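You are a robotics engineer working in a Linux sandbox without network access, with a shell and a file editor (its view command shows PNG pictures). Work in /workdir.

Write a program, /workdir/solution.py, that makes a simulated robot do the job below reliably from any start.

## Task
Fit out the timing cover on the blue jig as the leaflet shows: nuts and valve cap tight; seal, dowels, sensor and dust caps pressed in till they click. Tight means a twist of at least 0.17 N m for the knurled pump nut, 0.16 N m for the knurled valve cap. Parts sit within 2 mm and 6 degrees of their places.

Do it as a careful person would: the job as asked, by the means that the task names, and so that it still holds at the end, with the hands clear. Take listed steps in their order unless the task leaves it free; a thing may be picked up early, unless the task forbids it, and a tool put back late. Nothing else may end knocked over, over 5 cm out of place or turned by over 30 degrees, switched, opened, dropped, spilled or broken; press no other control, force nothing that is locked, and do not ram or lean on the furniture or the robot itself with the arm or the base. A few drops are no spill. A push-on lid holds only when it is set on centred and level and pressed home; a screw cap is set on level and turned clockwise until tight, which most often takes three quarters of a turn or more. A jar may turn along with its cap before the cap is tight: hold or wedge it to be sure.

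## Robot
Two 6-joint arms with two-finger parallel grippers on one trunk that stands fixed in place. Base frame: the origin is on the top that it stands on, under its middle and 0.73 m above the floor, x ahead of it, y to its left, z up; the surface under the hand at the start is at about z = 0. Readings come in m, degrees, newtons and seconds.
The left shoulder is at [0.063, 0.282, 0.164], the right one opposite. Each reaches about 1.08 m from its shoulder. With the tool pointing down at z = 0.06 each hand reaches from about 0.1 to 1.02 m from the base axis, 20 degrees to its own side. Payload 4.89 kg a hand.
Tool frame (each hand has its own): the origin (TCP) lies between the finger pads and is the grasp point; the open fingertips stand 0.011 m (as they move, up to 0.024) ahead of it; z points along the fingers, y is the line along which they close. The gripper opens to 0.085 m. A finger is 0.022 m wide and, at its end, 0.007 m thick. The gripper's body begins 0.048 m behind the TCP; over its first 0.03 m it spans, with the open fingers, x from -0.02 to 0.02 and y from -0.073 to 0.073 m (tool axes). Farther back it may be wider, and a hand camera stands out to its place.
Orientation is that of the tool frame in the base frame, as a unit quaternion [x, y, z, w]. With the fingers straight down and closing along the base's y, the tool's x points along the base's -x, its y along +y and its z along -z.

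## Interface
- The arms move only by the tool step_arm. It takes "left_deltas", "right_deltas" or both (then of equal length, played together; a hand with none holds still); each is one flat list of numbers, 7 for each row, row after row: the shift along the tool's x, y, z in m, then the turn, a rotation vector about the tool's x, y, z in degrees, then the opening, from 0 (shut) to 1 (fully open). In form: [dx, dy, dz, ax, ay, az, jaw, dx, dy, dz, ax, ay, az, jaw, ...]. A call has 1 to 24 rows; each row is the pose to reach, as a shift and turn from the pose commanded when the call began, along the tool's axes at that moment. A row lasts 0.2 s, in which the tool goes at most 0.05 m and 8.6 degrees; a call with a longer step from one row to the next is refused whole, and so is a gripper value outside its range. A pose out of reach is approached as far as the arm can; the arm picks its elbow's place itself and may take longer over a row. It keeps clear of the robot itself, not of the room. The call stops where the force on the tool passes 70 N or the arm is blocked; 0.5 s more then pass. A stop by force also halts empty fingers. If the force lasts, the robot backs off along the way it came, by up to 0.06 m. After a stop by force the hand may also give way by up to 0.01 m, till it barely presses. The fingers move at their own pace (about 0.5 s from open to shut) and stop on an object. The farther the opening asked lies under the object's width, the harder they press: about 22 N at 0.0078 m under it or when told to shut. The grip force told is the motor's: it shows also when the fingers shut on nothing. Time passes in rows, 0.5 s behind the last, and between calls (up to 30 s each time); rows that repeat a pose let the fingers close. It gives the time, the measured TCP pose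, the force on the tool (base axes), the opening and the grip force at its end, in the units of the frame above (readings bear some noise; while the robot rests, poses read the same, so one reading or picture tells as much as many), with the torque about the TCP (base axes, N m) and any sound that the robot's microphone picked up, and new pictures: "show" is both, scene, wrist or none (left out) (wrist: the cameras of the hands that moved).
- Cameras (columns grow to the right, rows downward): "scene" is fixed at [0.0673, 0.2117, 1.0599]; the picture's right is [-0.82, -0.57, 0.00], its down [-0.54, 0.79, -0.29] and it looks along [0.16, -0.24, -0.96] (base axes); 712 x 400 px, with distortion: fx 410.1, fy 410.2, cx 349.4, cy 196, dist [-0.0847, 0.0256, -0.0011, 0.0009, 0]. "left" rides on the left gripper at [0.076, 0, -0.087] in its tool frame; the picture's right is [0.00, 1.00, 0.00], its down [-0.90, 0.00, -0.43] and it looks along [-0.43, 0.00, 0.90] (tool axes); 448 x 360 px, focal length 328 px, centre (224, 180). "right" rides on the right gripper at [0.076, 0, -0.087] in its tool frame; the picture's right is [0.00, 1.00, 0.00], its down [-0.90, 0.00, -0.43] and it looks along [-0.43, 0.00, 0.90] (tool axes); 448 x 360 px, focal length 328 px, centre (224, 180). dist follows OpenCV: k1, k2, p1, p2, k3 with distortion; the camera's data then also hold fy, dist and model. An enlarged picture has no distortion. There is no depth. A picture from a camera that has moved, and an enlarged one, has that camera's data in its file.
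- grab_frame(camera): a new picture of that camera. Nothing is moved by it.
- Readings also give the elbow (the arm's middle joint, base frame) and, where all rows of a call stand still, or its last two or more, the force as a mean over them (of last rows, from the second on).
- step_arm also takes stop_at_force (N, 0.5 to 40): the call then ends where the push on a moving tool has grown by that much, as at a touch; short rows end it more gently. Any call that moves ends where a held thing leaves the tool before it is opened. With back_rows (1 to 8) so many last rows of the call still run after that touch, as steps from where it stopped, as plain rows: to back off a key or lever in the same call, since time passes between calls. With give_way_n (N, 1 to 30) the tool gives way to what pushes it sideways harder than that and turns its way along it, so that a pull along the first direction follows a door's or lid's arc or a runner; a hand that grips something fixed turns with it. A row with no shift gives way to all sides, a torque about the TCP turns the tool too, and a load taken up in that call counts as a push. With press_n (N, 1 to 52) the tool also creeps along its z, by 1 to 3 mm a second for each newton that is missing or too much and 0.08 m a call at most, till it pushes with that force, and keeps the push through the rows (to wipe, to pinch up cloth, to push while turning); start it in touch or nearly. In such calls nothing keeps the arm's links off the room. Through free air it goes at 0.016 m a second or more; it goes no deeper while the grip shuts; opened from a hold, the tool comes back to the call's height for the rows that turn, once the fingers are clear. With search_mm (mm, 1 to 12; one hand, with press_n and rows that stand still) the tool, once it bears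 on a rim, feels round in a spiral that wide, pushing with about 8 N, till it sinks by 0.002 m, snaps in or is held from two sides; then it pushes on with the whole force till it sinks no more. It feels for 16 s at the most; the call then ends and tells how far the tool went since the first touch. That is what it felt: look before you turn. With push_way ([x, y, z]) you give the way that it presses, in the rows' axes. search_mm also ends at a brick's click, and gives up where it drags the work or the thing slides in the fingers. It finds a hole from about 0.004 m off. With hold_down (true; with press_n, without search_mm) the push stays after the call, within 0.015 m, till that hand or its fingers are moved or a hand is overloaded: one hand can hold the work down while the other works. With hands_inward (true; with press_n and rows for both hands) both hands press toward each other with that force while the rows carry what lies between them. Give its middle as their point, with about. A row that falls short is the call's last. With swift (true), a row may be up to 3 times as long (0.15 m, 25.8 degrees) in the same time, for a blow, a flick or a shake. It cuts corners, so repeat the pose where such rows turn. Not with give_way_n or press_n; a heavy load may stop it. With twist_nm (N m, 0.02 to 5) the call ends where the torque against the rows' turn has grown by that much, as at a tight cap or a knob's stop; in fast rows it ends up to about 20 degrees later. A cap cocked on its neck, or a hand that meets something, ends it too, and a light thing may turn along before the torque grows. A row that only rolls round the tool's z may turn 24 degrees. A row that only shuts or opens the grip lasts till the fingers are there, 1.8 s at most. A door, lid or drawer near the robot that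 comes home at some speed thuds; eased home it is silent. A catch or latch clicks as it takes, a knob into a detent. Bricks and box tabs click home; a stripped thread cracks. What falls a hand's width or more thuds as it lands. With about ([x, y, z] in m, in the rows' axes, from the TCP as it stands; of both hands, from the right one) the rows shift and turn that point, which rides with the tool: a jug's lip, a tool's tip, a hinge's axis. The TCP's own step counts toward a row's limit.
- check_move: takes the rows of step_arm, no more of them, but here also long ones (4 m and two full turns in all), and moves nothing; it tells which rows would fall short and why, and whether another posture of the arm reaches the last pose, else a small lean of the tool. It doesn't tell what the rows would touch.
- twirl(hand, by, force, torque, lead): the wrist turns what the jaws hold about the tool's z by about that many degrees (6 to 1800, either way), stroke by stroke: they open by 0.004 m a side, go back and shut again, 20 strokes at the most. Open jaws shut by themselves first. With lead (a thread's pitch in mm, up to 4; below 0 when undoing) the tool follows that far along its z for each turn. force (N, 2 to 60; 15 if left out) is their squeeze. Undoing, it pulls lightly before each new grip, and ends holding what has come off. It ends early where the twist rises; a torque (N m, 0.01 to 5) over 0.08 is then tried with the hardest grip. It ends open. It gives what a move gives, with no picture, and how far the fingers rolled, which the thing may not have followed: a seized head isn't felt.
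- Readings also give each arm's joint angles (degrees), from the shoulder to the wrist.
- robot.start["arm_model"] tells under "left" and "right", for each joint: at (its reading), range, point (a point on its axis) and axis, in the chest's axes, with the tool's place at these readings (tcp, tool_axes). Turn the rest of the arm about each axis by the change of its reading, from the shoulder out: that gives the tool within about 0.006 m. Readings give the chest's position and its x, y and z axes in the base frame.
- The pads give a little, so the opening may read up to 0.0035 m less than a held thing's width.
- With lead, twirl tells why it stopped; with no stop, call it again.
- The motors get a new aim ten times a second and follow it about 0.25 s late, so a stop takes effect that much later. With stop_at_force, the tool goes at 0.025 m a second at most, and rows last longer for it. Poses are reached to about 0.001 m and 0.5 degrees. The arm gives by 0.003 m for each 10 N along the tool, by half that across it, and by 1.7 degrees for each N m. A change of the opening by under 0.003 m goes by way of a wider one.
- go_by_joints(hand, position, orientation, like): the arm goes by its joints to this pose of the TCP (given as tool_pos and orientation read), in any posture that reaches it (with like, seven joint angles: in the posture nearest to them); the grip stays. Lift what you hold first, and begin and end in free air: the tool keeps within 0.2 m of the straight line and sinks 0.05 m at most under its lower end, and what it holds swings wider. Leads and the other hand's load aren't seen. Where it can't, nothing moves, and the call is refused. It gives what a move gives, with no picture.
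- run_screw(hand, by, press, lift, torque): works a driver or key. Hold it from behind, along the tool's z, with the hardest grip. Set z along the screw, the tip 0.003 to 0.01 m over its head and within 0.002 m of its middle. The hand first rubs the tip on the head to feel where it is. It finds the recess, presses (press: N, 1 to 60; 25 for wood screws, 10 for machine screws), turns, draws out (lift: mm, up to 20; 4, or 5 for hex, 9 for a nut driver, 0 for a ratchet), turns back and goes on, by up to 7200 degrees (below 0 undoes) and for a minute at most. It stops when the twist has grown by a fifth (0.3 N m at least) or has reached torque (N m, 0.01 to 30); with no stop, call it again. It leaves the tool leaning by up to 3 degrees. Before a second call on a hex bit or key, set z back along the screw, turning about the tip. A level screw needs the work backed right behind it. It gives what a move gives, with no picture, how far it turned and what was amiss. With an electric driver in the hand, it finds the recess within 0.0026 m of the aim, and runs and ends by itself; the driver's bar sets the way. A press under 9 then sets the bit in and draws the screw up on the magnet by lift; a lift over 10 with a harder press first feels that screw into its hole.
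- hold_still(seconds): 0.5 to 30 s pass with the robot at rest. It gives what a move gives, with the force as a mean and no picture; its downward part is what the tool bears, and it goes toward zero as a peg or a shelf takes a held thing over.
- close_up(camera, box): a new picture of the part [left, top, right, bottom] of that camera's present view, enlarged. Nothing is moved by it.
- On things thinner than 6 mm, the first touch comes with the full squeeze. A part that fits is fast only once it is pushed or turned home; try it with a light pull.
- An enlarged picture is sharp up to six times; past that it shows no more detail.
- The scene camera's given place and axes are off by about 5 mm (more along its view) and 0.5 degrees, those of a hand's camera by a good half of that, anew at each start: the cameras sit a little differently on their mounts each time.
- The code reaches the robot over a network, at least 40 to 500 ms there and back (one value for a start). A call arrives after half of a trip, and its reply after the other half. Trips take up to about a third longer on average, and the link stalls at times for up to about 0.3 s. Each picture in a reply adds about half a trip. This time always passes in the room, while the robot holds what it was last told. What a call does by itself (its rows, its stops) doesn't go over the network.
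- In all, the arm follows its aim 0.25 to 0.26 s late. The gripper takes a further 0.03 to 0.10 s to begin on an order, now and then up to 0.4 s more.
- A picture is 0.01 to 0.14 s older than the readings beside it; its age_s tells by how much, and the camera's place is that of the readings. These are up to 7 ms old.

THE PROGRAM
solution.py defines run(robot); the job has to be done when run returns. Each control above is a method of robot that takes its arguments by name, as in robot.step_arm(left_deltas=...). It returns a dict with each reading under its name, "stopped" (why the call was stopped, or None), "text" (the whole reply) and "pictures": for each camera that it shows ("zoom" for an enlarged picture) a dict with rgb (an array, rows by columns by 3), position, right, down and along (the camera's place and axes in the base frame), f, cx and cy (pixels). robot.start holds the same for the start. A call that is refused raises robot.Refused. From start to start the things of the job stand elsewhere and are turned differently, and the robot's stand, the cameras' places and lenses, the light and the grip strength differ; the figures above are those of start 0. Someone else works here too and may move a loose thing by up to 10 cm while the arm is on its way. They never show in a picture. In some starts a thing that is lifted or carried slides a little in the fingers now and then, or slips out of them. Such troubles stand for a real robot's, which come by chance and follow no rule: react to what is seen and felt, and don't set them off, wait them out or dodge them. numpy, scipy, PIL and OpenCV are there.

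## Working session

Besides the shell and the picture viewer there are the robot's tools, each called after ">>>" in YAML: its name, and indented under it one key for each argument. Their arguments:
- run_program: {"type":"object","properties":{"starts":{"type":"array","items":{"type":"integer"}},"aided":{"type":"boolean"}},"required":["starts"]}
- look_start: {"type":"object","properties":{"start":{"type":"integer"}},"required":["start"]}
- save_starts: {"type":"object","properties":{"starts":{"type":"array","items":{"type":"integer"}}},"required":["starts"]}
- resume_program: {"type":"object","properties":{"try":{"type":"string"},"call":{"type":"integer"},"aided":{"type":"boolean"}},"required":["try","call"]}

Start 0 reads:
t: 0.0
left_tool_pos: [0.4776, 0.2946, 0.3665]
left_orientation: [0.0, 1.0, 0.0, 0.0]
left_contact_force: [0.4, 0.4, -0.1]
left_torque: [0.01, -0.03, -0.03]
left_gripper_width: 0.0852
left_grasp_force: 0.1
left_joint angles: [-1.2, -10.3, 0.0, 96.5, 86.1, 90.0, -1.2]
left_elbow: [-0.0163, 0.4075, 0.5833]
right_tool_pos: [0.5324, -0.1771, 0.2824]
right_orientation: [0.0, 1.0, 0.0, 0.0]
right_contact_force: [0.3, 0.2, 0.6]
right_torque: [0.02, -0.02, -0.01]
right_gripper_width: 0.0853
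right_grasp_force: 0.0
right_joint angles: [12.6, 3.7, 0.0, 95.7, 99.3, 90.0, 12.6]
right_elbow: [0.0831, -0.4073, 0.587]
chest position: [-0.0001, -0.0, 0.1638]
chest axes: [[1.0, 0.0, 0.0], [0.0, 1.0, 0.0], [0.0, 0.0, 1.0]]
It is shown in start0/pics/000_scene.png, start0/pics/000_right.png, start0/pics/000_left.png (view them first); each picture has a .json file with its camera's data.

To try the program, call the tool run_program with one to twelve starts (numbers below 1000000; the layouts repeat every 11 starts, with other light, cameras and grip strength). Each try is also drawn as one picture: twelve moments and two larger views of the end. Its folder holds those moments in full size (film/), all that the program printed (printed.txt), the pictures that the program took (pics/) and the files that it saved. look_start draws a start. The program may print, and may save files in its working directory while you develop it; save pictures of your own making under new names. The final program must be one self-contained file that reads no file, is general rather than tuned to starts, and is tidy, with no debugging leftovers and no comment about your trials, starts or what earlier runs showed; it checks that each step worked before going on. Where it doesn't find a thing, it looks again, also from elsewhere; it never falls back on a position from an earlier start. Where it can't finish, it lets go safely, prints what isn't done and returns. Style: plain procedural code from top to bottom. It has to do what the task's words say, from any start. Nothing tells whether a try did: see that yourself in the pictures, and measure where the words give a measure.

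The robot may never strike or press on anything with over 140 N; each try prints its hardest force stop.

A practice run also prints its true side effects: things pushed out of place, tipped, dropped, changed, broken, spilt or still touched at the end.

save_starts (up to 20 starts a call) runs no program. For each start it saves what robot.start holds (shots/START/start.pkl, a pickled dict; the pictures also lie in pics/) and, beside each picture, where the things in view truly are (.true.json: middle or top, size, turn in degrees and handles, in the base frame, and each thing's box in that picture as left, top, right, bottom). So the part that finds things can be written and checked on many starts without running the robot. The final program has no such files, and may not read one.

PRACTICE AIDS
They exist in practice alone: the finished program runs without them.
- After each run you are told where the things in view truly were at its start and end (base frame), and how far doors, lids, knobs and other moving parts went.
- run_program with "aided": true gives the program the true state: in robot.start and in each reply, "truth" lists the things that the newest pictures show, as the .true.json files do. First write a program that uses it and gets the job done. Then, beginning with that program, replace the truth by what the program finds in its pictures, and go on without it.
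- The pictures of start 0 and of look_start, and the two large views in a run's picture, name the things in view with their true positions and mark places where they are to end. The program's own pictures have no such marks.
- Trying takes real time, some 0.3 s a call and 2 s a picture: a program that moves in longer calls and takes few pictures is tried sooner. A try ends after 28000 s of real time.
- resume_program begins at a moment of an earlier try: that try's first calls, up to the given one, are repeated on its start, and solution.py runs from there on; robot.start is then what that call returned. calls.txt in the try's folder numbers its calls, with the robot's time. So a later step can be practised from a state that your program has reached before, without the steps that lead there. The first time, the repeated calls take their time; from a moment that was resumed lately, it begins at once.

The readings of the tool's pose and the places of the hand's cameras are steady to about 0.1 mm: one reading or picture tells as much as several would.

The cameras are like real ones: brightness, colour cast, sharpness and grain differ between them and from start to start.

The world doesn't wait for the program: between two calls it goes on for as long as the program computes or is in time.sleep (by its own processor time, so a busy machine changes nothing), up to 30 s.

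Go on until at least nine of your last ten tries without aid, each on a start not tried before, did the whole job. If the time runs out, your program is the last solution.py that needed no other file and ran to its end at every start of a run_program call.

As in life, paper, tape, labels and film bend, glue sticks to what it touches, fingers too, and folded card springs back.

```bash
cd /workdir; ls -laR . | head -50; cat start0/pics/*.json; nproc; free -g; python3 -V
```

```text
.:
total 16
drwxr-xr-x  4 agent agent 4096 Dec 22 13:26 .
drwxr-xr-x 22 root  root  4096 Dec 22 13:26 ..
drwxr-xr-x  2 agent agent 4096 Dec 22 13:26 pics
drwxr-xr-x  3 agent agent 4096 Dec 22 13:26 start0

./pics:
total 8
drwxr-xr-x 2 agent agent 4096 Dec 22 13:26 .
drwxr-xr-x 4 agent agent 4096 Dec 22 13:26 ..

./start0:
total 12
drwxr-xr-x 3 agent agent 4096 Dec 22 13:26 .
drwxr-xr-x 4 agent agent 4096 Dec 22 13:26 ..
drwxr-xr-x 2 agent agent 4096 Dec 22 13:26 pics

./start0/pics:
total 824
drwxr-xr-x 2 agent agent   4096 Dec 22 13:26 .
drwxr-xr-x 3 agent agent   4096 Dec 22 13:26 ..
-rw-r--r-- 1 agent agent    193 Jan  1  1970 000_left.json
-rw-r--r-- 1 agent agent 187584 Jan  1  1970 000_left.png
-rw-r--r-- 1 agent agent    193 Jan  1  1970 000_right.json
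-rw-r--r-- 1 agent agent 233082 Jan  1  1970 000_right.png
-rw-r--r-- 1 agent agent    277 Jan  1  1970 000_scene.json
-rw-r--r-- 1 agent agent 398674 Jan  1  1970 000_scene.png
{"position": [0.4015, 0.2947, 0.4527], "right": [0.0004, 1.0, 0.0019], "down": [0.9023, -0.0012, 0.431], "along": [0.431, 0.0016, -0.9023], "f": 327.7, "cx": 224.0, "cy": 180.0, "age_s": 0.026}{"position": [0.4552, -0.1774, 0.3693], "right": [0.0, 1.0, 0.0021], "down": [0.9023, -0.0009, 0.4311], "along": [0.4311, 0.0019, -0.9023], "f": 327.7, "cx": 224.0, "cy": 180.0, "age_s": 0.023}{"position": [0.0673, 0.2117, 1.0599], "right": [-0.8228, -0.5684, 0.0], "down": [-0.5439, 0.7874, -0.2901], "along": [0.1649, -0.2387, -0.957], "f": 410.1, "cx": 349.4, "cy": 196.0, "fy": 410.2, "dist": [-0.0847, 0.0256, -0.0011, 0.0009, 0], "model": "radial", "age_s": 0.098}2
               total        used        free      shared  buff/cache   available
Mem:               3           0           3           0           0           3
Swap:              0           0           0
Python 3.13.15
```

View /workdir/start0/pics/000_scene.png

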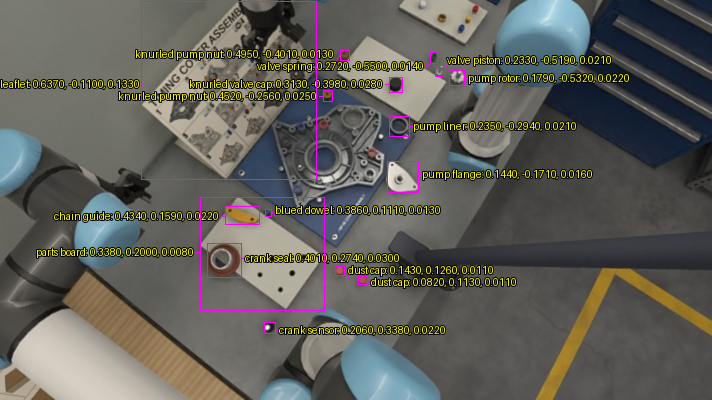

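View /workdir/start0/pics/000_right.png

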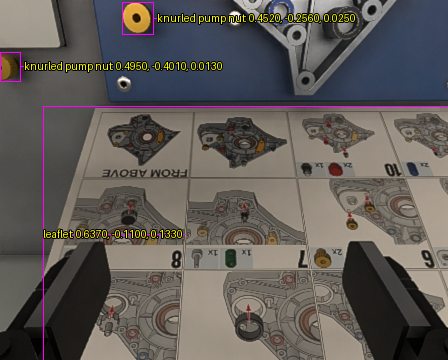

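View /workdir/start0/pics/000_left.png

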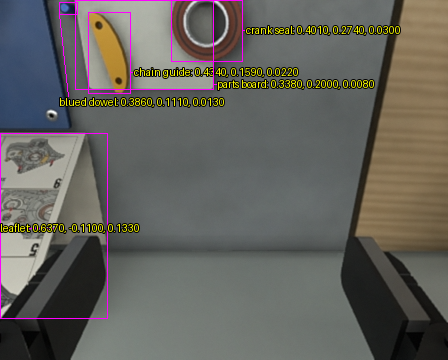

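>>> save_starts:
  starts: [0,1,2,3,4,5,6,7,8,9,10,11,12,13,14,15,16,17,18,19]

```text
shots/0: start.pkl, pics/000_scene.true.json, pics/000_right.true.json, pics/000_left.true.json
shots/1: start.pkl, pics/000_scene.true.json, pics/000_right.true.json, pics/000_left.true.json
shots/2: start.pkl, pics/000_scene.true.json, pics/000_right.true.json, pics/000_left.true.json
shots/3: start.pkl, pics/000_scene.true.json, pics/000_right.true.json, pics/000_left.true.json
shots/4: start.pkl, pics/000_scene.true.json, pics/000_right.true.json, pics/000_left.true.json
shots/5: start.pkl, pics/000_scene.true.json, pics/000_right.true.json, pics/000_left.true.json
shots/6: start.pkl, pics/000_scene.true.json, pics/000_right.true.json, pics/000_left.true.json
shots/7: start.pkl, pics/000_scene.true.json, pics/000_right.true.json, pics/000_left.true.json
shots/8: start.pkl, pics/000_scene.true.json, pics/000_right.true.json, pics/000_left.true.json
shots/9: start.pkl, pics/000_scene.true.json, pics/000_right.true.json, pics/000_left.true.json
shots/10: start.pkl, pics/000_scene.true.json, pics/000_right.true.json, pics/000_left.true.json
shots/11: start.pkl, pics/000_scene.true.json, pics/000_right.true.json, pics/000_left.true.json
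shots/12: start.pkl, pics/000_scene.true.json, pics/000_right.true.json, pics/000_left.true.json
shots/13: start.pkl, pics/000_scene.true.json, pics/000_right.true.json, pics/000_left.true.json
shots/14: start.pkl, pics/000_scene.true.json, pics/000_right.true.json, pics/000_left.true.json
shots/15: start.pkl, pics/000_scene.true.json, pics/000_right.true.json, pics/000_left.true.json
shots/16: start.pkl, pics/000_scene.true.json, pics/000_right.true.json, pics/000_left.true.json
shots/17: start.pkl, pics/000_scene.true.json, pics/000_right.true.json, pics/000_left.true.json
shots/18: start.pkl, pics/000_scene.true.json, pics/000_right.true.json, pics/000_left.true.json
shots/19: start.pkl, pics/000_scene.true.json, pics/000_right.true.json, pics/000_left.true.json
```

```bash
cd /workdir; ls -R shots/0; cat shots/0/pics/*scene*.true.json; python3 -c "
import pickle
d=pickle.load(open('shots/0/start.pkl','rb'))
for k,v in d.items():
    if k!='pictures': print(k,v)
    else:
        for c,p in v.items(): print(c,{a:(b if a!='rgb' else b.shape) for a,b in p.items()})
"; pip list 2>/dev/null
```

```text
shots/0:
pics
start.pkl

shots/0/pics:
000_left.json
000_left.png
000_left.true.json
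000_right.json
000_right.png
000_right.true.json
000_scene.json
000_scene.png
000_scene.true.json
{"time_s": 0.0, "things": [{"name": "pump liner", "centre": [0.235, -0.294, 0.021], "size": [0.053, 0.053, 0.018], "yaw": 52.0, "tilt": 0, "foot_top_z": [0.012, 0.03], "box": [389, 116, 409, 136]}, {"name": "pump rotor", "centre": [0.179, -0.532, 0.022], "size": [0.04, 0.039, 0.044], "yaw": 105.0, "tilt": 0, "foot_top_z": [0.0, 0.044], "box": [449, 70, 464, 85]}, {"name": "pump flange", "centre": [0.144, -0.171, 0.016], "size": [0.076, 0.095, 0.018], "yaw": 105.0, "tilt": 8, "foot_top_z": [-0.001, 0.032], "box": [387, 161, 418, 192]}, {"name": "chain guide", "centre": [0.434, 0.159, 0.022], "size": [0.025, 0.093, 0.014], "yaw": -77.0, "tilt": 0, "foot_top_z": [0.015, 0.029], "box": [225, 206, 259, 224]}, {"name": "valve piston", "centre": [0.233, -0.519, 0.021], "size": [0.019, 0.019, 0.042], "yaw": 3.0, "tilt": 0, "foot_top_z": [0.0, 0.042], "box": [435, 65, 443, 76]}, {"name": "valve spring", "centre": [0.272, -0.55, 0.014], "size": [0.016, 0.016, 0.028], "yaw": -29.0, "tilt": 0, "foot_top_z": [0.0, 0.028], "box": [430, 52, 437, 63]}, {"name": "crank seal", "centre": [0.401, 0.274, 0.03], "size": [0.083, 0.083, 0.03], "yaw": 96.0, "tilt": 0, "foot_top_z": [0.015, 0.045], "box": [207, 243, 241, 277]}, {"name": "crank sensor", "centre": [0.206, 0.338, 0.022], "size": [0.025, 0.025, 0.043], "yaw": -134.0, "tilt": 0, "foot_top_z": [0.0, 0.043], "box": [264, 322, 275, 333]}, {"name": "knurled valve cap", "centre": [0.313, -0.398, 0.028], "size": [0.036, 0.036, 0.025], "yaw": -18.0, "tilt": 0, "foot_top_z": [0.015, 0.04], "box": [389, 77, 402, 92]}, {"name": "blued dowel", "centre": [0.386, 0.111, 0.013], "size": [0.012, 0.012, 0.026], "yaw": 83.0, "tilt": 0, "foot_top_z": [0.0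, 0.026], "box": [265, 209, 271, 216]}, {"name": "dust cap", "centre": [0.082, 0.113, 0.011], "size": [0.021, 0.021, 0.022], "yaw": -138.0, "tilt": 0, "foot_top_z": [0.0, 0.022], "box": [358, 276, 367, 284]}, {"name": "dust cap", "centre": [0.143, 0.126, 0.011], "size": [0.021, 0.021, 0.022], "yaw": 112.0, "tilt": 0, "foot_top_z": [0.0, 0.022], "box": [335, 266, 344, 275]}, {"name": "knurled pump nut", "centre": [0.495, -0.401, 0.013], "size": [0.025, 0.025, 0.026], "yaw": 103.0, "tilt": 0, "foot_top_z": [0.0, 0.026], "box": [340, 50, 349, 60]}, {"name": "knurled pump nut", "centre": [0.452, -0.256, 0.025], "size": [0.025, 0.025, 0.026], "yaw": 64.0, "tilt": 0, "foot_top_z": [0.012, 0.038], "box": [323, 90, 332, 101]}, {"name": "leaflet", "centre": [0.637, -0.11, 0.133], "size": [0.42, 0.193, 0.265], "yaw": -90.0, "tilt": 0, "foot_top_z": [0.0, 0.265], "box": [141, 1, 316, 179]}, {"name": "parts board", "centre": [0.338, 0.2, 0.008], "size": [0.16, 0.28, 0.015], "yaw": -90.0, "tilt": 0, "foot_top_z": [0.0, 0.015], "box": [200, 197, 323, 310]}]}stopped None
text t: 0.0
left_tool_pos: [0.4776, 0.2946, 0.3665]
left_orientation: [0.0, 1.0, 0.0, 0.0]
left_contact_force: [0.4, 0.4, -0.1]
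left_torque: [0.01, -0.03, -0.03]
left_gripper_width: 0.0852
left_grasp_force: 0.1
left_joint angles: [-1.2, -10.3, 0.0, 96.5, 86.1, 90.0, -1.2]
left_elbow: [-0.0163, 0.4075, 0.5833]
right_tool_pos: [0.5324, -0.1771, 0.2824]
right_orientation: [0.0, 1.0, 0.0, 0.0]
right_contact_force: [0.3, 0.2, 0.6]
right_torque: [0.02, -0.02, -0.01]
right_gripper_width: 0.0853
right_grasp_force: 0.0
right_joint angles: [12.6, 3.7, 0.0, 95.7, 99.3, 90.0, 12.6]
right_elbow: [0.0831, -0.4073, 0.587]
chest position: [-0.0001, -0.0, 0.1638]
chest axes: [[1.0, 0.0, 0.0], [0.0, 1.0, 0.0], [0.0, 0.0, 1.0]]
t 0.0
left_tool_pos [0.4776, 0.2946, 0.3665]
left_orientation [0.0, 1.0, 0.0, 0.0]
left_contact_force [0.4, 0.4, -0.1]
left_torque [0.01, -0.03, -0.03]
left_gripper_width 0.0852
left_grasp_force 0.1
left_joint angles [-1.2, -10.3, 0.0, 96.5, 86.1, 90.0, -1.2]
left_elbow [-0.0163, 0.4075, 0.5833]
right_tool_pos [0.5324, -0.1771, 0.2824]
right_orientation [0.0, 1.0, 0.0, 0.0]
right_contact_force [0.3, 0.2, 0.6]
right_torque [0.02, -0.02, -0.01]
right_gripper_width 0.0853
right_grasp_force 0.0
right_joint angles [12.6, 3.7, 0.0, 95.7, 99.3, 90.0, 12.6]
right_elbow [0.0831, -0.4073, 0.587]
chest position [-0.0001, -0.0, 0.1638]
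chest axes [[1.0, 0.0, 0.0], [0.0, 1.0, 0.0], [0.0, 0.0, 1.0]]
scene {'position': array([0.0673, 0.2117, 1.0599]), 'right': array([-0.8228, -0.5684,  0.    ]), 'down': array([-0.5439,  0.7874, -0.2901]), 'along': array([ 0.1649, -0.2387, -0.957 ]), 'f': 410.1, 'cx': 349.4, 'cy': 196.0, 'fy': 410.2, 'dist': array([-0.0847,  0.0256, -0.0011,  0.0009,  0.    ]), 'model': 'radial', 'age_s': 0.098, 'rgb': (400, 712, 3)}
right {'position': array([ 0.4552, -0.1774,  0.3693]), 'right': array([0.    , 1.    , 0.0021]), 'down': array([ 9.023e-01, -9.000e-04,  4.311e-01]), 'along': array([ 0.4311,  0.0019, -0.9023]), 'f': 327.7, 'cx': 224.0, 'cy': 180.0, 'age_s': 0.023, 'rgb': (360, 448, 3)}
left {'position': array([0.4015, 0.2947, 0.4527]), 'right': array([4.0e-04, 1.0e+00, 1.9e-03]), 'down': array([ 0.9023, -0.0012,  0.431 ]), 'along': array([ 0.431 ,  0.0016, -0.9023]), 'f': 327.7, 'cx': 224.0, 'cy': 180.0, 'age_s': 0.026, 'rgb': (360, 448, 3)}
arm_model {'left': {'at': [-1.19, -10.35, 0.0, 96.5, 86.14, 90.0, -1.19], 'range': [[-170.0, 170.0], [-95.0, 112.0], [0.0, 0.0], [2.0, 164.0], [-66.0, 273.0], [-170.0, 170.0], [-175.0, 175.0]], 'point': [[0.06, 0.42, 0.0], [0.0629, 0.282, 0.0], [0.0629, 0.282, 0.0], [-0.0162, 0.4114, 0.4181], [0.3749, 0.4196, 0.4444], [0.3775, 0.2926, 0.4444], [0.4775, 0.2947, 0.3444]], 'axis': [[0.0, 0.0, -1.0], [-0.0208, 0.9998, 0.0], [0.0, 0.0, 0.0], [-0.0208, 0.9998, 0.0], [0.0208, -0.9998, 0.0], [0.9998, 0.0208, -0.0001], [0.0001, 0.0001, 1.0]], 'slides': [False, False, False, False, False, False, False], 'tcp': [0.4775, 0.2946, 0.2024], 'tool_axes': [[-1.0, 0.0, 0.0001], [0.0, 1.0, -0.0001], [-0.0001, -0.0001, -1.0]]}, 'right': {'at': [12.61, 3.68, 0.0, 95.66, 99.33, 90.0, 12.61], 'range': [[-170.0, 170.0], [-95.0, 112.0], [0.0, 0.0], [2.0, 164.0],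 [-66.0, 273.0], [-170.0, 170.0], [-175.0, 175.0]], 'point': [[0.06, -0.42, 0.0], [0.0299, -0.2853, 0.0], [0.0299, -0.2853, 0.0], [0.0851, -0.4072, 0.4242], [0.4626, -0.3228, 0.3606], [0.4348, -0.1989, 0.3606], [0.5324, -0.177, 0.2606]], 'axis': [[0.0, 0.0, 1.0], [-0.2183, 0.9759, 0.0], [0.0, 0.0, 0.0], [-0.2183, 0.9759, 0.0], [0.2183, -0.9759, 0.0], [-0.9759, -0.2183, 0.0001], [-0.0001, 0.0, -1.0]], 'slides': [False, False, False, False, False, False, False], 'tcp': [0.5324, -0.177, 0.1185], 'tool_axes': [[-1.0, 0.0, 0.0001], [0.0, 1.0, 0.0], [-0.0001, 0.0, -1.0]]}}
```

```bash
cd /workdir; python3 -c "
import cv2,numpy as np,scipy,PIL
print(cv2.__version__,np.__version__,scipy.__version__)
ims=[cv2.imread(f'shots/{i}/pics/000_scene.png') for i in range(12)]
import pickle
ims=[pickle.load(open(f'shots/{i}/start.pkl','rb'))['pictures']['scene']['rgb'][:,:,::-1] for i in range(12)]
print([i.shape for i in ims])
for k in range(2):
    m=np.vstack([np.hstack(ims[6*k+2*r:6*k+2*r+2]) for r in range(3)])
    cv2.imwrite(f'pics/m{k}.png',m)
"; python3 -c "
import json
for i in range(13):
    print(i)
    d={}
    for c in ['scene','left','right']:
        for t in json.load(open(f'shots/{i}/pics/000_{c}.true.json'))['things']:
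            d[(t['name'],tuple(t.get('centre',[0])))]=t
    for k in sorted(d):
        t=d[k]
        print('  ',t['name'],t.get('centre'),t['size'] if i<1 or 'board' in t['name'] else '',t['yaw'],t['tilt'],t['foot_top_z'], [x for x in t if x not in ('name','centre','size','yaw','tilt','foot_top_z','box')] or '')
"; python3 -c "help('modules')" 2>/dev/null | tail -90; which gcc g++ cc clang
```

```text
4.12.0 2.3.5 1.16.1
[(400, 712, 3), (400, 712, 3), (400, 712, 3), (400, 712, 3), (400, 712, 3), (400, 712, 3), (400, 712, 3), (400, 712, 3), (400, 712, 3), (400, 712, 3), (400, 712, 3), (400, 712, 3)]
0
   blued dowel [0.386, 0.111, 0.013] [0.012, 0.012, 0.026] 83.0 0 [0.0, 0.026] 
   chain guide [0.434, 0.159, 0.022] [0.025, 0.093, 0.014] -77.0 0 [0.015, 0.029] 
   crank seal [0.401, 0.274, 0.03] [0.083, 0.083, 0.03] 96.0 0 [0.015, 0.045] 
   crank sensor [0.206, 0.338, 0.022] [0.025, 0.025, 0.043] -134.0 0 [0.0, 0.043] 
   dust cap [0.082, 0.113, 0.011] [0.021, 0.021, 0.022] -138.0 0 [0.0, 0.022] 
   dust cap [0.143, 0.126, 0.011] [0.021, 0.021, 0.022] 112.0 0 [0.0, 0.022] 
   knurled pump nut [0.452, -0.256, 0.025] [0.025, 0.025, 0.026] 64.0 0 [0.012, 0.038] 
   knurled pump nut [0.495, -0.401, 0.013] [0.025, 0.025, 0.026] 103.0 0 [0.0, 0.026] 
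   knurled valve cap [0.313, -0.398, 0.028] [0.036, 0.036, 0.025] -18.0 0 [0.015, 0.04] 
   leaflet [0.637, -0.11, 0.133] [0.42, 0.193, 0.265] -90.0 0 [0.0, 0.265] 
   parts board [0.338, 0.2, 0.008] [0.16, 0.28, 0.015] -90.0 0 [0.0, 0.015] 
   pump flange [0.144, -0.171, 0.016] [0.076, 0.095, 0.018] 105.0 8 [-0.001, 0.032] 
   pump liner [0.235, -0.294, 0.021] [0.053, 0.053, 0.018] 52.0 0 [0.012, 0.03] 
   pump rotor [0.179, -0.532, 0.022] [0.04, 0.039, 0.044] 105.0 0 [0.0, 0.044] 
   valve piston [0.233, -0.519, 0.021] [0.019, 0.019, 0.042] 3.0 0 [0.0, 0.042] 
   valve spring [0.272, -0.55, 0.014] [0.016, 0.016, 0.028] -29.0 0 [0.0, 0.028] 
1
   blued dowel [0.066, 0.675, 0.013]  27.0 0 [0.0, 0.026] 
   blued dowel [0.081, 0.619, 0.013]  -45.0 0 [0.0, 0.026] 
   centring ring [0.323, -0.085, 0.021]  90.0 0 [0.015, 0.028] 
   chain guide [0.195, 0.613, 0.019]  -31.0 0 [0.012, 0.026] 
   crank seal [0.441, 0.877, 0.03]  154.0 0 [0.015, 0.045] 
   crank sensor [0.346, 0.967, 0.022]  13.0 0 [0.0, 0.043] 
   dust cap [0.109, 0.83, 0.011]  175.0 0 [0.0, 0.022] 
   dust cap [0.564, 0.816, 0.011]  82.0 0 [0.0, 0.022] 
   knurled pump nut [0.408, 0.052, 0.013]  102.0 0 [0.0, 0.026] 
   knurled valve cap [0.516, 0.136, 0.013]  -157.0 0 [0.0, 0.025] 
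   nylon finger pad [0.398, -0.09, 0.026]  90.0 0 [0.015, 0.036] 
   parts board [0.338, 0.18, 0.008] [0.16, 0.28, 0.015] -90.0 0 [0.0, 0.015] 
   pump flange [0.357, 0.246, 0.024]  -23.0 0 [0.015, 0.033] 
   pump liner [0.466, 0.287, 0.018]  171.0 19 [0.0, 0.036] 
   pump rotor [0.335, 0.118, 0.037]  -24.0 0 [0.015, 0.059] 
   valve piston [0.176, 0.164, 0.021]  120.0 0 [0.0, 0.042] 
2
   blued dowel [0.448, 0.34, 0.013]  -88.0 0 [0.0, 0.026] 
   blued dowel [0.513, 0.25, 0.013]  -77.0 0 [0.0, 0.026] 
   chain guide [0.281, 0.335, 0.007]  -139.0 0 [0.0, 0.014] 
   crank seal [0.431, 0.086, 0.029]  -124.0 2 [0.011, 0.046] 
   dust cap [0.106, 0.078, 0.011]  47.0 0 [0.0, 0.022] 
   dust cap [0.124, -0.035, 0.011]  -99.0 0 [0.0, 0.022] 
   knurled pump nut [0.312, -0.433, 0.028]  178.0 0 [0.015, 0.041] 
   knurled pump nut [0.368, -0.418, 0.028]  -68.0 0 [0.015, 0.041] 
   knurled valve cap [0.172, -0.472, 0.013]  -164.0 0 [0.0, 0.025] 
   leaflet [0.637, -0.11, 0.133]  -90.0 0 [0.0, 0.265] 
   parts board [0.338, 0.2, 0.008] [0.16, 0.28, 0.015] -90.0 0 [0.0, 0.015] 
   pump flange [0.442, -0.56, 0.009]  -5.0 0 [0.0, 0.018] 
   pump liner [0.483, -0.34, 0.022]  -23.0 32 [-0.005, 0.049] 
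   pump rotor [0.222, -0.238, 0.034]  103.0 0 [0.012, 0.056] 
   valve piston [0.22, 0.009, 0.033]  45.0 0 [0.012, 0.054] 
   valve spring [0.142, -0.152, 0.014]  -16.0 0 [0.0, 0.028] 
3
   blued dowel [0.137, 0.119, 0.013]  -22.0 0 [0.0, 0.026] 
   blued dowel [0.35, 0.366, 0.013]  100.0 0 [0.0, 0.026] 
   centring ring [0.323, -0.685, 0.021]  90.0 0 [0.015, 0.028] 
   chain guide [0.24, 0.067, 0.021]  8.0 3 [0.012, 0.03] 
   dust cap [0.105, -0.184, 0.011]  126.0 0 [0.0, 0.022] 
   dust cap [0.298, 0.304, 0.011]  -17.0 0 [0.0, 0.022] 
   knurled pump nut [0.399, -0.531, 0.013]  -178.0 0 [0.0, 0.026] 
   knurled pump nut [0.412, -0.32, 0.012]  -180.0 90 [-0.005, 0.028] 
   knurled valve cap [0.555, -0.455, 0.017]  -105.0 86 [-0.007, 0.042] 
   nylon finger pad [0.398, -0.76, 0.026]  90.0 0 [0.015, 0.036] 
   nylon finger pad [0.398, -0.69, 0.026]  90.0 0 [0.015, 0.036] 
   pump flange [0.28, -0.345, 0.024]  -63.0 0 [0.015, 0.033] 
   pump liner [0.382, -0.465, 0.024]  77.0 0 [0.015, 0.033] 
   pump rotor [0.466, -0.257, 0.034]  -5.0 0 [0.012, 0.056] 
   valve piston [0.149, -0.473, 0.021]  -127.0 0 [0.0, 0.042] 
   valve spring [0.154, -0.513, 0.014]  -126.0 0 [0.0, 0.028] 
4
   blued dowel [0.296, 0.322, 0.013]  -51.0 0 [0.0, 0.026] 
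   blued dowel [0.319, 0.372, 0.013]  -11.0 0 [0.0, 0.026] 
   chain guide [0.334, 0.153, 0.022]  128.0 0 [0.015, 0.029] 
   crank seal [0.43, 0.322, 0.015]  -112.0 0 [0.0, 0.03] 
   dust cap [0.474, 0.103, 0.01]  -36.0 68 [-0.008, 0.028] 
   knurled valve cap [0.338, -0.566, 0.013]  -19.0 180 [0.0, 0.025] 
   leaflet [0.637, -0.11, 0.133]  -90.0 0 [0.0, 0.265] 
   parts board [0.338, -0.42, 0.008] [0.16, 0.28, 0.015] -90.0 0 [0.0, 0.015] 
   parts board [0.338, 0.2, 0.008] [0.16, 0.28, 0.015] -90.0 0 [0.0, 0.015] 
   pump flange [0.238, -0.292, 0.021]  101.0 0 [0.012, 0.03] 
   pump liner [0.347, -0.412, 0.024]  9.0 0 [0.015, 0.033] 
   pump rotor [0.496, -0.538, 0.022]  -141.0 0 [0.0, 0.044] 
   valve piston [0.528, -0.436, 0.021]  180.0 0 [0.0, 0.042] 
5
   centring ring [0.323, -0.685, 0.021]  90.0 0 [0.015, 0.028] 
   chain guide [0.186, 0.009, 0.019]  -104.0 0 [0.012, 0.026] 
   crank seal [0.388, 0.33, 0.015]  4.0 0 [0.0, 0.03] 
   crank sensor [0.161, -0.071, 0.022]  46.0 0 [0.0, 0.043] 
   dust cap [0.043, 0.087, 0.011]  -166.0 0 [0.0, 0.022] 
   dust cap [0.298, 0.313, 0.011]  -111.0 0 [0.0, 0.022] 
   knurled pump nut [0.266, -0.548, 0.013]  -59.0 0 [0.0, 0.026] 
   knurled pump nut [0.497, -0.505, 0.013]  43.0 0 [0.0, 0.026] 
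   knurled valve cap [0.487, -0.174, 0.025]  -174.0 0 [0.012, 0.037] 
   nylon finger pad [0.398, -0.76, 0.026]  90.0 0 [0.015, 0.036] 
   nylon finger pad [0.398, -0.69, 0.026]  90.0 0 [0.015, 0.036] 
   pump flange [0.184, -0.515, 0.02]  -174.0 17 [-0.001, 0.041] 
   pump liner [0.47, -0.29, 0.021]  96.0 0 [0.012, 0.03] 
   pump rotor [0.331, -0.53, 0.028]  180.0 27 [-0.001, 0.057] 
   valve piston [0.371, -0.413, 0.036]  83.0 0 [0.015, 0.057] 
   valve spring [0.298, -0.466, 0.029]  -26.0 0 [0.015, 0.043] 
6
   blued dowel [0.519, 0.236, 0.013]  -87.0 0 [0.0, 0.026] 
   blued dowel [0.529, 0.272, 0.013]  7.0 0 [0.0, 0.026] 
   chain guide [0.272, 0.441, 0.007]  -38.0 0 [0.0, 0.014] 
   crank seal [0.25, 0.161, 0.027]  -163.0 0 [0.012, 0.042] 
   dust cap [0.521, 0.337, 0.011]  -149.0 0 [0.0, 0.022] 
   knurled pump nut [0.313, -0.419, 0.013]  -37.0 0 [0.0, 0.026] 
   knurled pump nut [0.386, -0.442, 0.013]  -63.0 0 [0.0, 0.026] 
   knurled valve cap [0.229, -0.144, 0.025]  91.0 0 [0.012, 0.037] 
   leaflet [0.637, -0.01, 0.133]  -90.0 0 [0.0, 0.265] 
   parts board [0.338, 0.3, 0.008] [0.16, 0.28, 0.015] -90.0 0 [0.0, 0.015] 
   pump flange [0.435, -0.244, 0.024]  -4.0 0 [0.015, 0.033] 
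   pump liner [0.198, -0.251, 0.02]  -142.0 26 [-0.004, 0.043] 
   pump rotor [0.315, -0.31, 0.037]  126.0 0 [0.015, 0.059] 
   valve piston [0.331, -0.22, 0.021]  -143.0 0 [0.0, 0.042] 
7
   blued dowel [0.36, 0.345, 0.013]  10.0 0 [0.0, 0.026] 
   blued dowel [0.486, 0.334, 0.013]  -164.0 0 [0.0, 0.026] 
   chain guide [0.476, 0.121, 0.021]  162.0 3 [0.012, 0.03] 
   crank seal [0.281, 0.384, 0.015]  102.0 0 [0.0, 0.03] 
   crank sensor [0.167, 0.251, 0.022]  -47.0 0 [0.0, 0.043] 
   dust cap [0.127, -0.081, 0.011]  -34.0 0 [0.0, 0.022] 
   dust cap [0.16, 0.048, 0.011]  -59.0 0 [0.0, 0.022] 
   knurled pump nut [0.226, -0.479, 0.013]  -92.0 0 [0.0, 0.026] 
   knurled pump nut [0.41, -0.398, 0.028]  -62.0 0 [0.015, 0.041] 
   knurled valve cap [0.177, -0.264, 0.018]  -15.0 24 [-0.003, 0.039] 
   leaflet [0.637, -0.06, 0.133]  -90.0 0 [0.0, 0.265] 
   pump flange [0.314, -0.332, 0.024]  89.0 0 [0.015, 0.033] 
   pump liner [0.494, -0.131, 0.021]  -179.0 0 [0.012, 0.03] 
   pump rotor [0.462, -0.22, 0.034]  -123.0 0 [0.012, 0.056] 
   valve piston [0.36, -0.052, 0.033]  41.0 0 [0.012, 0.054] 
   valve spring [0.496, -0.403, 0.014]  57.0 0 [0.0, 0.028] 
8
   blued dowel [0.28, 0.209, 0.013]  -27.0 0 [0.0, 0.026] 
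   blued dowel [0.506, 0.271, 0.013]  51.0 0 [0.0, 0.026] 
   crank seal [0.412, 0.259, 0.03]  165.0 0 [0.015, 0.045] 
   dust cap [0.151, 0.102, 0.011]  119.0 0 [0.0, 0.022] 
   dust cap [0.249, 0.426, 0.011]  -150.0 0 [0.0, 0.022] 
   knurled pump nut [0.213, -0.168, 0.025]  -3.0 0 [0.012, 0.038] 
   knurled pump nut [0.311, -0.434, 0.013]  46.0 0 [0.0, 0.026] 
   knurled valve cap [0.161, -0.264, 0.013]  -152.0 0 [0.0, 0.025] 
   leaflet [0.637, -0.01, 0.133]  -90.0 0 [0.0, 0.265] 
   parts board [0.338, -0.32, 0.008] [0.16, 0.28, 0.015] -90.0 0 [0.0, 0.015] 
   parts board [0.338, 0.3, 0.008] [0.16, 0.28, 0.015] -90.0 0 [0.0, 0.015] 
   pump flange [0.288, -0.269, 0.024]  -35.0 0 [0.015, 0.033] 
   pump liner [0.409, -0.44, 0.009]  43.0 0 [0.0, 0.018] 
   pump rotor [0.448, -0.188, 0.034]  -113.0 0 [0.012, 0.056] 
   valve piston [0.496, -0.115, 0.033]  -38.0 0 [0.012, 0.054] 
   valve spring [0.515, -0.356, 0.014]  -91.0 0 [0.0, 0.028] 
9
   blued dowel [0.107, 0.085, 0.013]  137.0 0 [0.0, 0.026] 
   blued dowel [0.331, 0.502, 0.013]  -58.0 0 [0.0, 0.026] 
   chain guide [0.464, 0.274, 0.02]  137.0 4 [0.011, 0.03] 
   crank seal [0.443, 0.45, 0.03]  25.0 0 [0.015, 0.045] 
   crank sensor [0.158, 0.261, 0.022]  45.0 0 [0.0, 0.043] 
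   dust cap [0.093, 0.143, 0.011]  -45.0 0 [0.0, 0.022] 
   dust cap [0.134, -0.041, 0.011]  150.0 0 [0.0, 0.022] 
   knurled pump nut [0.209, -0.007, 0.025]  102.0 0 [0.012, 0.038] 
   knurled pump nut [0.438, -0.358, 0.013]  29.0 0 [0.0, 0.026] 
   leaflet [0.637, 0.09, 0.133]  -90.0 0 [0.0, 0.265] 
   parts board [0.35, 0.394, 0.008] [0.16, 0.28, 0.015] -92.0 0 [0.0, 0.015] 
   pump flange [0.413, -0.183, 0.024]  78.0 0 [0.015, 0.033] 
   pump liner [0.457, -0.047, 0.021]  23.0 0 [0.012, 0.03] 
   pump rotor [0.236, -0.264, 0.022]  -46.0 0 [0.0, 0.044] 
   valve piston [0.227, 0.052, 0.038]  125.0 0 [0.017, 0.059] 
   valve spring [0.288, -0.197, 0.029]  151.0 0 [0.015, 0.043] 
10
   blued dowel [0.482, 0.333, 0.013]  -131.0 0 [0.0, 0.026] 
   blued dowel [0.517, 0.258, 0.013]  104.0 0 [0.0, 0.026] 
   chain guide [0.154, 0.101, 0.007]  -80.0 0 [0.0, 0.014] 
   crank seal [0.284, 0.309, 0.024]  154.0 13 [-0.003, 0.051] 
   crank sensor [0.059, 0.157, 0.022]  69.0 0 [0.0, 0.043] 
   dust cap [0.353, 0.103, 0.011]  172.0 0 [0.0, 0.022] 
   dust cap [0.542, 0.143, 0.011]  -117.0 0 [0.0, 0.022] 
   knurled pump nut [0.154, -0.279, 0.013]  -180.0 0 [0.0, 0.026] 
   knurled pump nut [0.248, -0.455, 0.028]  64.0 0 [0.015, 0.041] 
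   knurled valve cap [0.172, -0.177, 0.02]  19.0 31 [-0.003, 0.042] 
   leaflet [0.637, -0.11, 0.133]  -90.0 0 [0.0, 0.265] 
   pump flange [0.327, -0.36, 0.024]  -15.0 0 [0.015, 0.033] 
   pump liner [0.516, -0.48, 0.009]  -170.0 0 [0.0, 0.018] 
   pump rotor [0.501, -0.381, 0.022]  -91.0 0 [0.0, 0.044] 
   valve piston [0.492, -0.157, 0.033]  124.0 0 [0.012, 0.054] 
   valve spring [0.262, -0.531, 0.014]  -95.0 0 [0.0, 0.028] 
11
   blued dowel [0.1, 0.064, 0.013]  -149.0 0 [0.0, 0.026] 
   blued dowel [0.386, 0.111, 0.013]  83.0 0 [0.0, 0.026] 
   chain guide [0.434, 0.159, 0.022]  -77.0 0 [0.015, 0.029] 
   crank seal [0.401, 0.274, 0.03]  96.0 0 [0.015, 0.045] 
   crank sensor [0.206, 0.338, 0.022]  -134.0 0 [0.0, 0.043] 
   dust cap [0.082, 0.113, 0.011]  -138.0 0 [0.0, 0.022] 
   dust cap [0.143, 0.126, 0.011]  112.0 0 [0.0, 0.022] 
   knurled pump nut [0.452, -0.256, 0.025]  64.0 0 [0.012, 0.038] 
   knurled pump nut [0.495, -0.401, 0.013]  103.0 0 [0.0, 0.026] 
   knurled valve cap [0.313, -0.398, 0.028]  -18.0 0 [0.015, 0.04] 
   leaflet [0.637, -0.11, 0.133]  -90.0 0 [0.0, 0.265] 
   parts board [0.338, -0.42, 0.008] [0.16, 0.28, 0.015] -90.0 0 [0.0, 0.015] 
   parts board [0.338, 0.2, 0.008] [0.16, 0.28, 0.015] -90.0 0 [0.0, 0.015] 
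   pump flange [0.144, -0.171, 0.016]  105.0 8 [-0.001, 0.032] 
   pump liner [0.235, -0.294, 0.021]  52.0 0 [0.012, 0.03] 
12
   blued dowel [0.066, 0.675, 0.013]  27.0 0 [0.0, 0.026] 
   blued dowel [0.081, 0.619, 0.013]  -45.0 0 [0.0, 0.026] 
   chain guide [0.195, 0.613, 0.019]  -31.0 0 [0.012, 0.026] 
   crank seal [0.441, 0.877, 0.03]  154.0 0 [0.015, 0.045] 
   crank sensor [0.346, 0.967, 0.022]  13.0 0 [0.0, 0.043] 
   dust cap [0.109, 0.83, 0.011]  175.0 0 [0.0, 0.022] 
   dust cap [0.564, 0.816, 0.011]  82.0 0 [0.0, 0.022] 
   knurled pump nut [0.146, 0.243, 0.013]  14.0 180 [0.0, 0.026] 
   knurled pump nut [0.408, 0.052, 0.013]  102.0 0 [0.0, 0.026] 
   knurled valve cap [0.516, 0.136, 0.013]  -157.0 0 [0.0, 0.025] 
   nylon finger pad [0.398, -0.09, 0.026]  90.0 0 [0.015, 0.036] 
   pump flange [0.357, 0.246, 0.024]  -23.0 0 [0.015, 0.033] 
   pump liner [0.466, 0.287, 0.018]  171.0 19 [0.0, 0.036] 
   pump rotor [0.335, 0.118, 0.037]  -24.0 0 [0.015, 0.059] 
   valve piston [0.176, 0.164, 0.021]  120.0 0 [0.0, 0.042] 
   valve spring [0.229, 0.087, 0.014]  142.0 0 [0.0, 0.028] 

Please wait a moment while I gather a list of all available modules...

OpenGL              _stat               fcntl               readline
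PIL                 _statistics         filecmp             reprlib
__future__          _string             fileinput           resource
__hello__           _strptime           fnmatch             rlcompleter
__phello__          _struct             fractions           robot_link
_abc                _suggestions        fsspec              runpy
_aix_support        _symtable           ftplib              sched
_android_support    _sysconfig          functools           scipy
_apple_support      _sysconfigdata__linux_x86_64-linux-gnu gc                  secrets
_ast                _testbuffer         genericpath         select
_asyncio            _testcapi           getopt              selectors
_bisect             _testclinic         getpass             shelve
_blake2             _testclinic_limited gettext             shlex
_bz2                _testexternalinspection glfw                shutil
_codecs             _testimportmultiple glob                signal
_codecs_cn          _testinternalcapi   graphlib            site
_codecs_hk          _testlimitedcapi    grp                 smtplib
_codecs_iso2022     _testmultiphase     gzip                socket
_codecs_jp          _testsinglephase    hashlib             socketserver
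_codecs_kr          _thread             heapq               sqlite3
_codecs_tw          _threading_local    hmac                sre_compile
_collections        _tokenize           html                sre_constants
_collections_abc    _tracemalloc        http                sre_parse
_colorize           _typing             idlelib             ssl
_compat_pickle      _uuid               imaplib             stat
_compression        _warnings           importlib           statistics
_contextvars        _weakref            importlib_resources string
_csv                _weakrefset         inspect             stringprep
_ctypes             _xxtestfuzz         io                  struct
_ctypes_test        _zoneinfo           ipaddress           subprocess
_curses             abc                 itertools           symtable
_curses_panel       absl                json                sys
_datetime           antigravity         keyword             sysconfig
_dbm                argparse            linecache           syslog
_decimal            array               locale              tabnanny
_elementtree        ast                 logging             tarfile
_functools          asyncio             lzma                tempfile
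_gdbm               atexit              mailbox             termios
_hashlib            base64              marshal             test
_heapq              bdb                 math                textwrap
_imp                binascii            mimetypes           this
_interpchannels     bisect              mmap                threading
_interpqueues       builtins            modulefinder        time
_interpreters       bz2                 mujoco              timeit
_io                 cProfile            multiprocessing     tkinter
_ios_support        calendar            netrc               token
_json               cmath               ntpath              tokenize
_locale             cmd                 nturl2path          tomllib
_lsprof             code                numbers             trace
_lzma               codecs              numpy               traceback
_markupbase         codeop              opcode              tracemalloc
_md5                collections         operator            tty
_multibytecodec     colorsys            optparse            turtle
_multiprocessing    compileall          os                  turtledemo
_opcode             concurrent          pathlib             types
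_opcode_metadata    configparser        pdb                 typing
_operator           contextlib          pickle              typing_extensions
_osx_support        contextvars         pickletools         unicodedata
_pickle             copy                pkgutil             unittest
_posixshmem         copyreg             platform            urllib
_posixsubprocess    csv                 plistlib            uuid
_py_abc             ctypes              poplib              venv
_pydatetime         curses              posix               warnings
_pydecimal          cv2                 posixpath           wave
_pyio               dataclasses         pprint              weakref
_pylong             datetime            profile             webbrowser
_pyrepl             dbm                 pstats              wsgiref
_queue              decimal             pty                 xml
_random             difflib             pwd                 xmlrpc
_sha1               dis                 py_compile          xxlimited
_sha2               doctest             pyclbr              xxlimited_35
_sha3               email               pydoc               xxsubtype
_signal             encodings           pydoc_data          zipapp
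_sitebuiltins       ensurepip           pyexpat             zipfile
_socket             enum                queue               zipimport
_sqlite3            errno               quopri              zipp
_sre                etils               random              zlib
_ssl                faulthandler        re                  zoneinfo

Enter any module name to get more help.  Or, type "modules spam" to search
for modules whose name or summary contain the string "spam".
which: no gcc in (/usr/local/sbin:/usr/local/bin:/usr/sbin:/usr/bin:/sbin:/bin)
which: no g++ in (/usr/local/sbin:/usr/local/bin:/usr/sbin:/usr/bin:/sbin:/bin)
which: no cc in (/usr/local/sbin:/usr/local/bin:/usr/sbin:/usr/bin:/sbin:/bin)
which: no clang in (/usr/local/sbin:/usr/local/bin:/usr/sbin:/usr/bin:/sbin:/bin)
```

View /workdir/pics/m0.png

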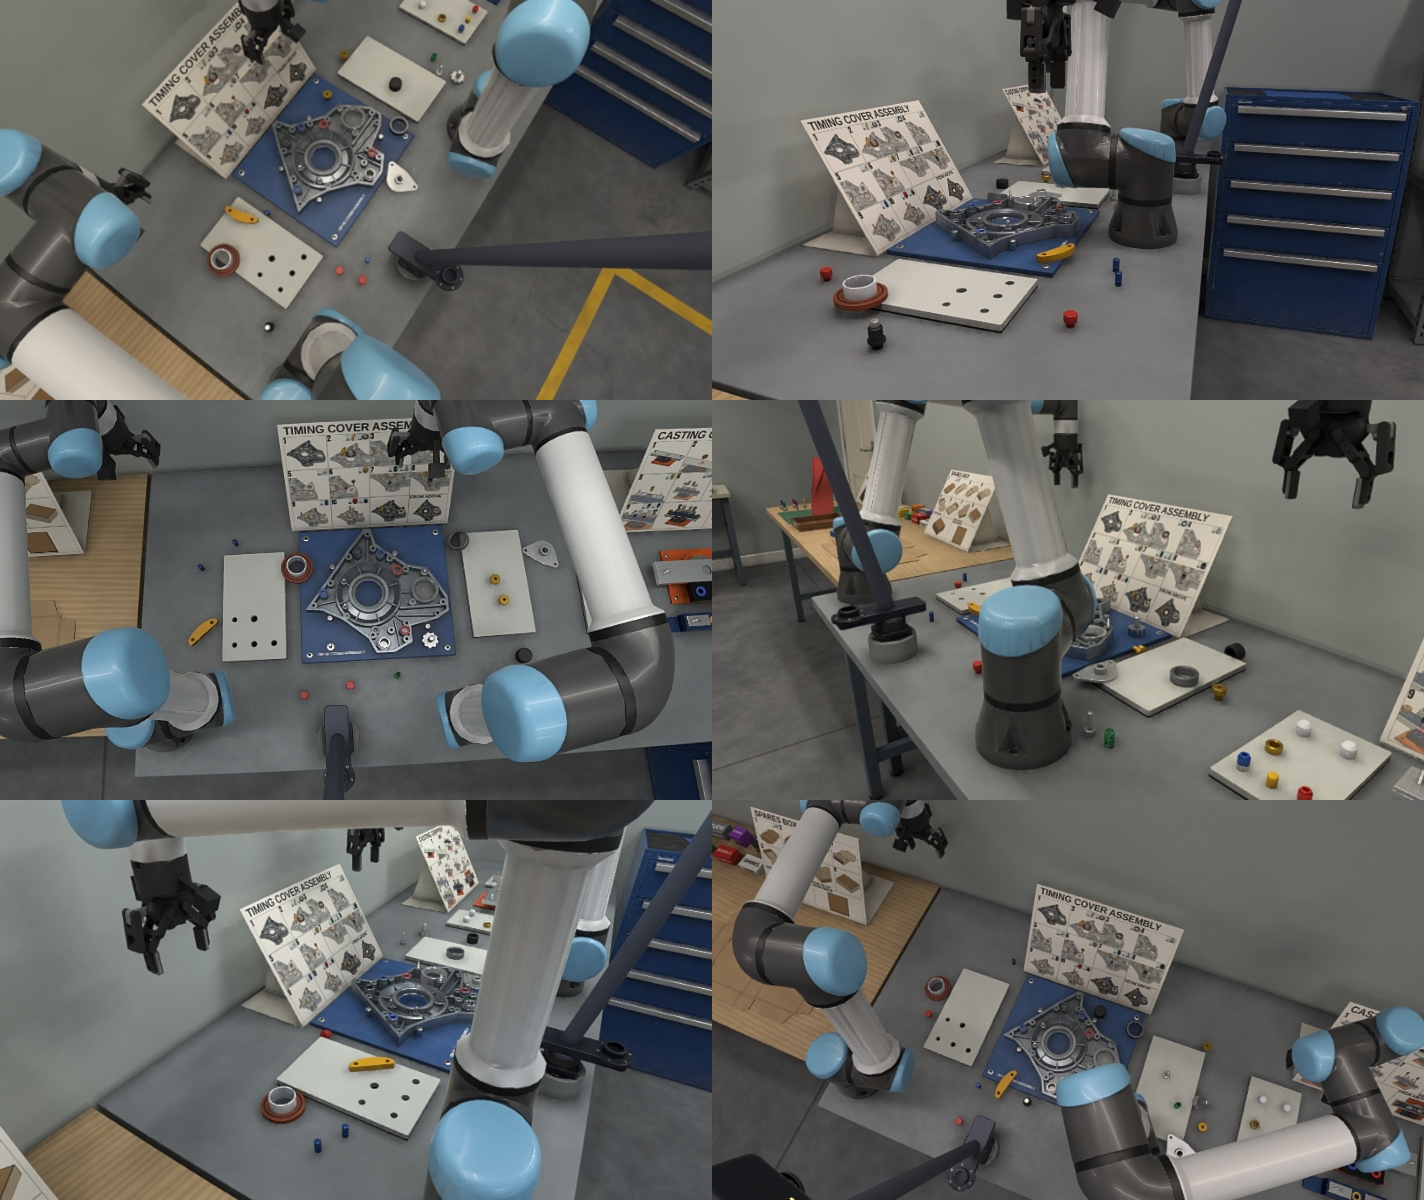

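View /workdir/pics/m1.png

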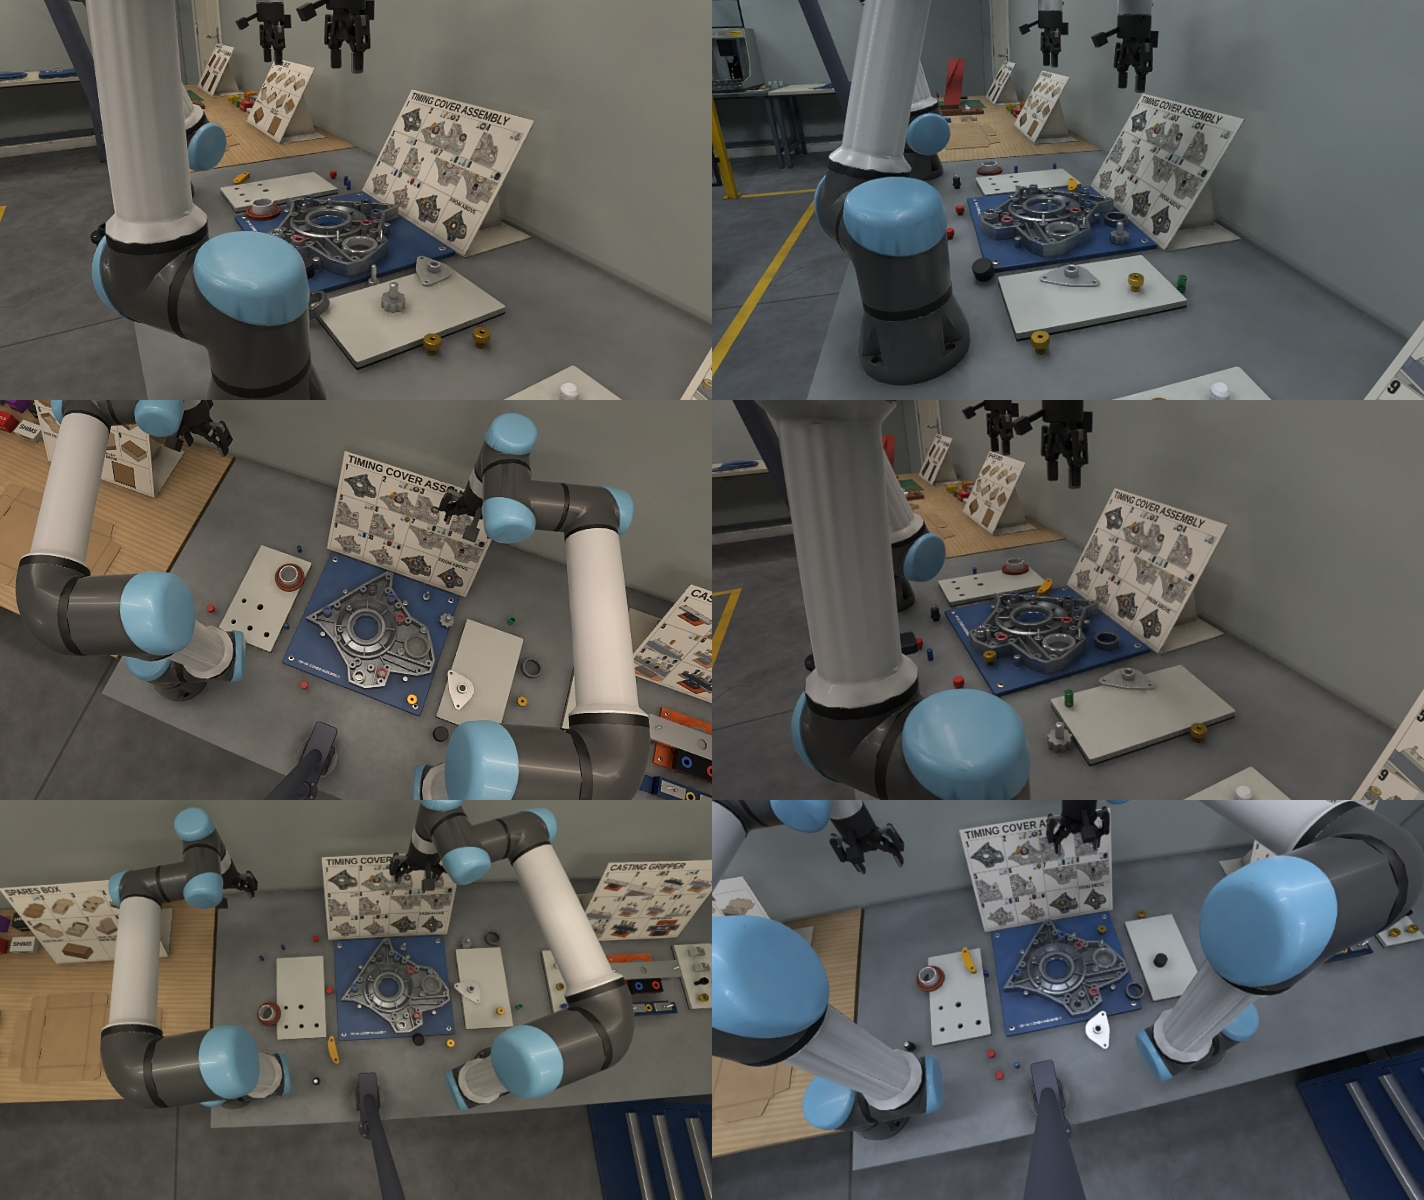

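```bash
cd /workdir; cat > solution.py <<'EOF'
import numpy as np, cv2, pickle
from scipy.spatial.transform import Rotation as R
def run(robot):
    s=robot.start
    print(s.keys())
    print(s.get('truth'))
    r=robot.go_by_joints(hand='right',position=[0.35,-0.5,0.3],orientation=[0,1,0,0])
    print(r['text'])
    r=robot.close_up(camera='scene',box=[270,10,460,135])
    print(r['text']); print({k:(v if k!='rgb' else v.shape) for k,v in r['pictures']['zoom'].items()})
    r=robot.go_by_joints(hand='right',position=[0.45,-0.11,0.33],orientation=list((R.from_euler('y',-15,degrees=True)*R.from_quat([0,1,0,0])).as_quat()))
    print(r['text'])
    r=robot.grab_frame(camera='right')
    print(r['text'])
    print(r.get('truth'))
    for y in (40,140,240):
        for x in (30,160,290):
            r=robot.close_up(camera='right',box=[x,y,x+140,y+115])
    r=robot.go_by_joints(hand='right',position=[0.33,-0.11,0.30],orientation=list((R.from_euler('y',25.5,degrees=True)*R.from_quat([0,1,0,0])).as_quat()))
    r=robot.grab_frame(camera='right')
    print(r.get('truth'))
    for y in (40,170):
        for x in (60,210):
            r=robot.close_up(camera='right',box=[x,y,x+180,y+145])
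EOF
```

```text
(no output)
```

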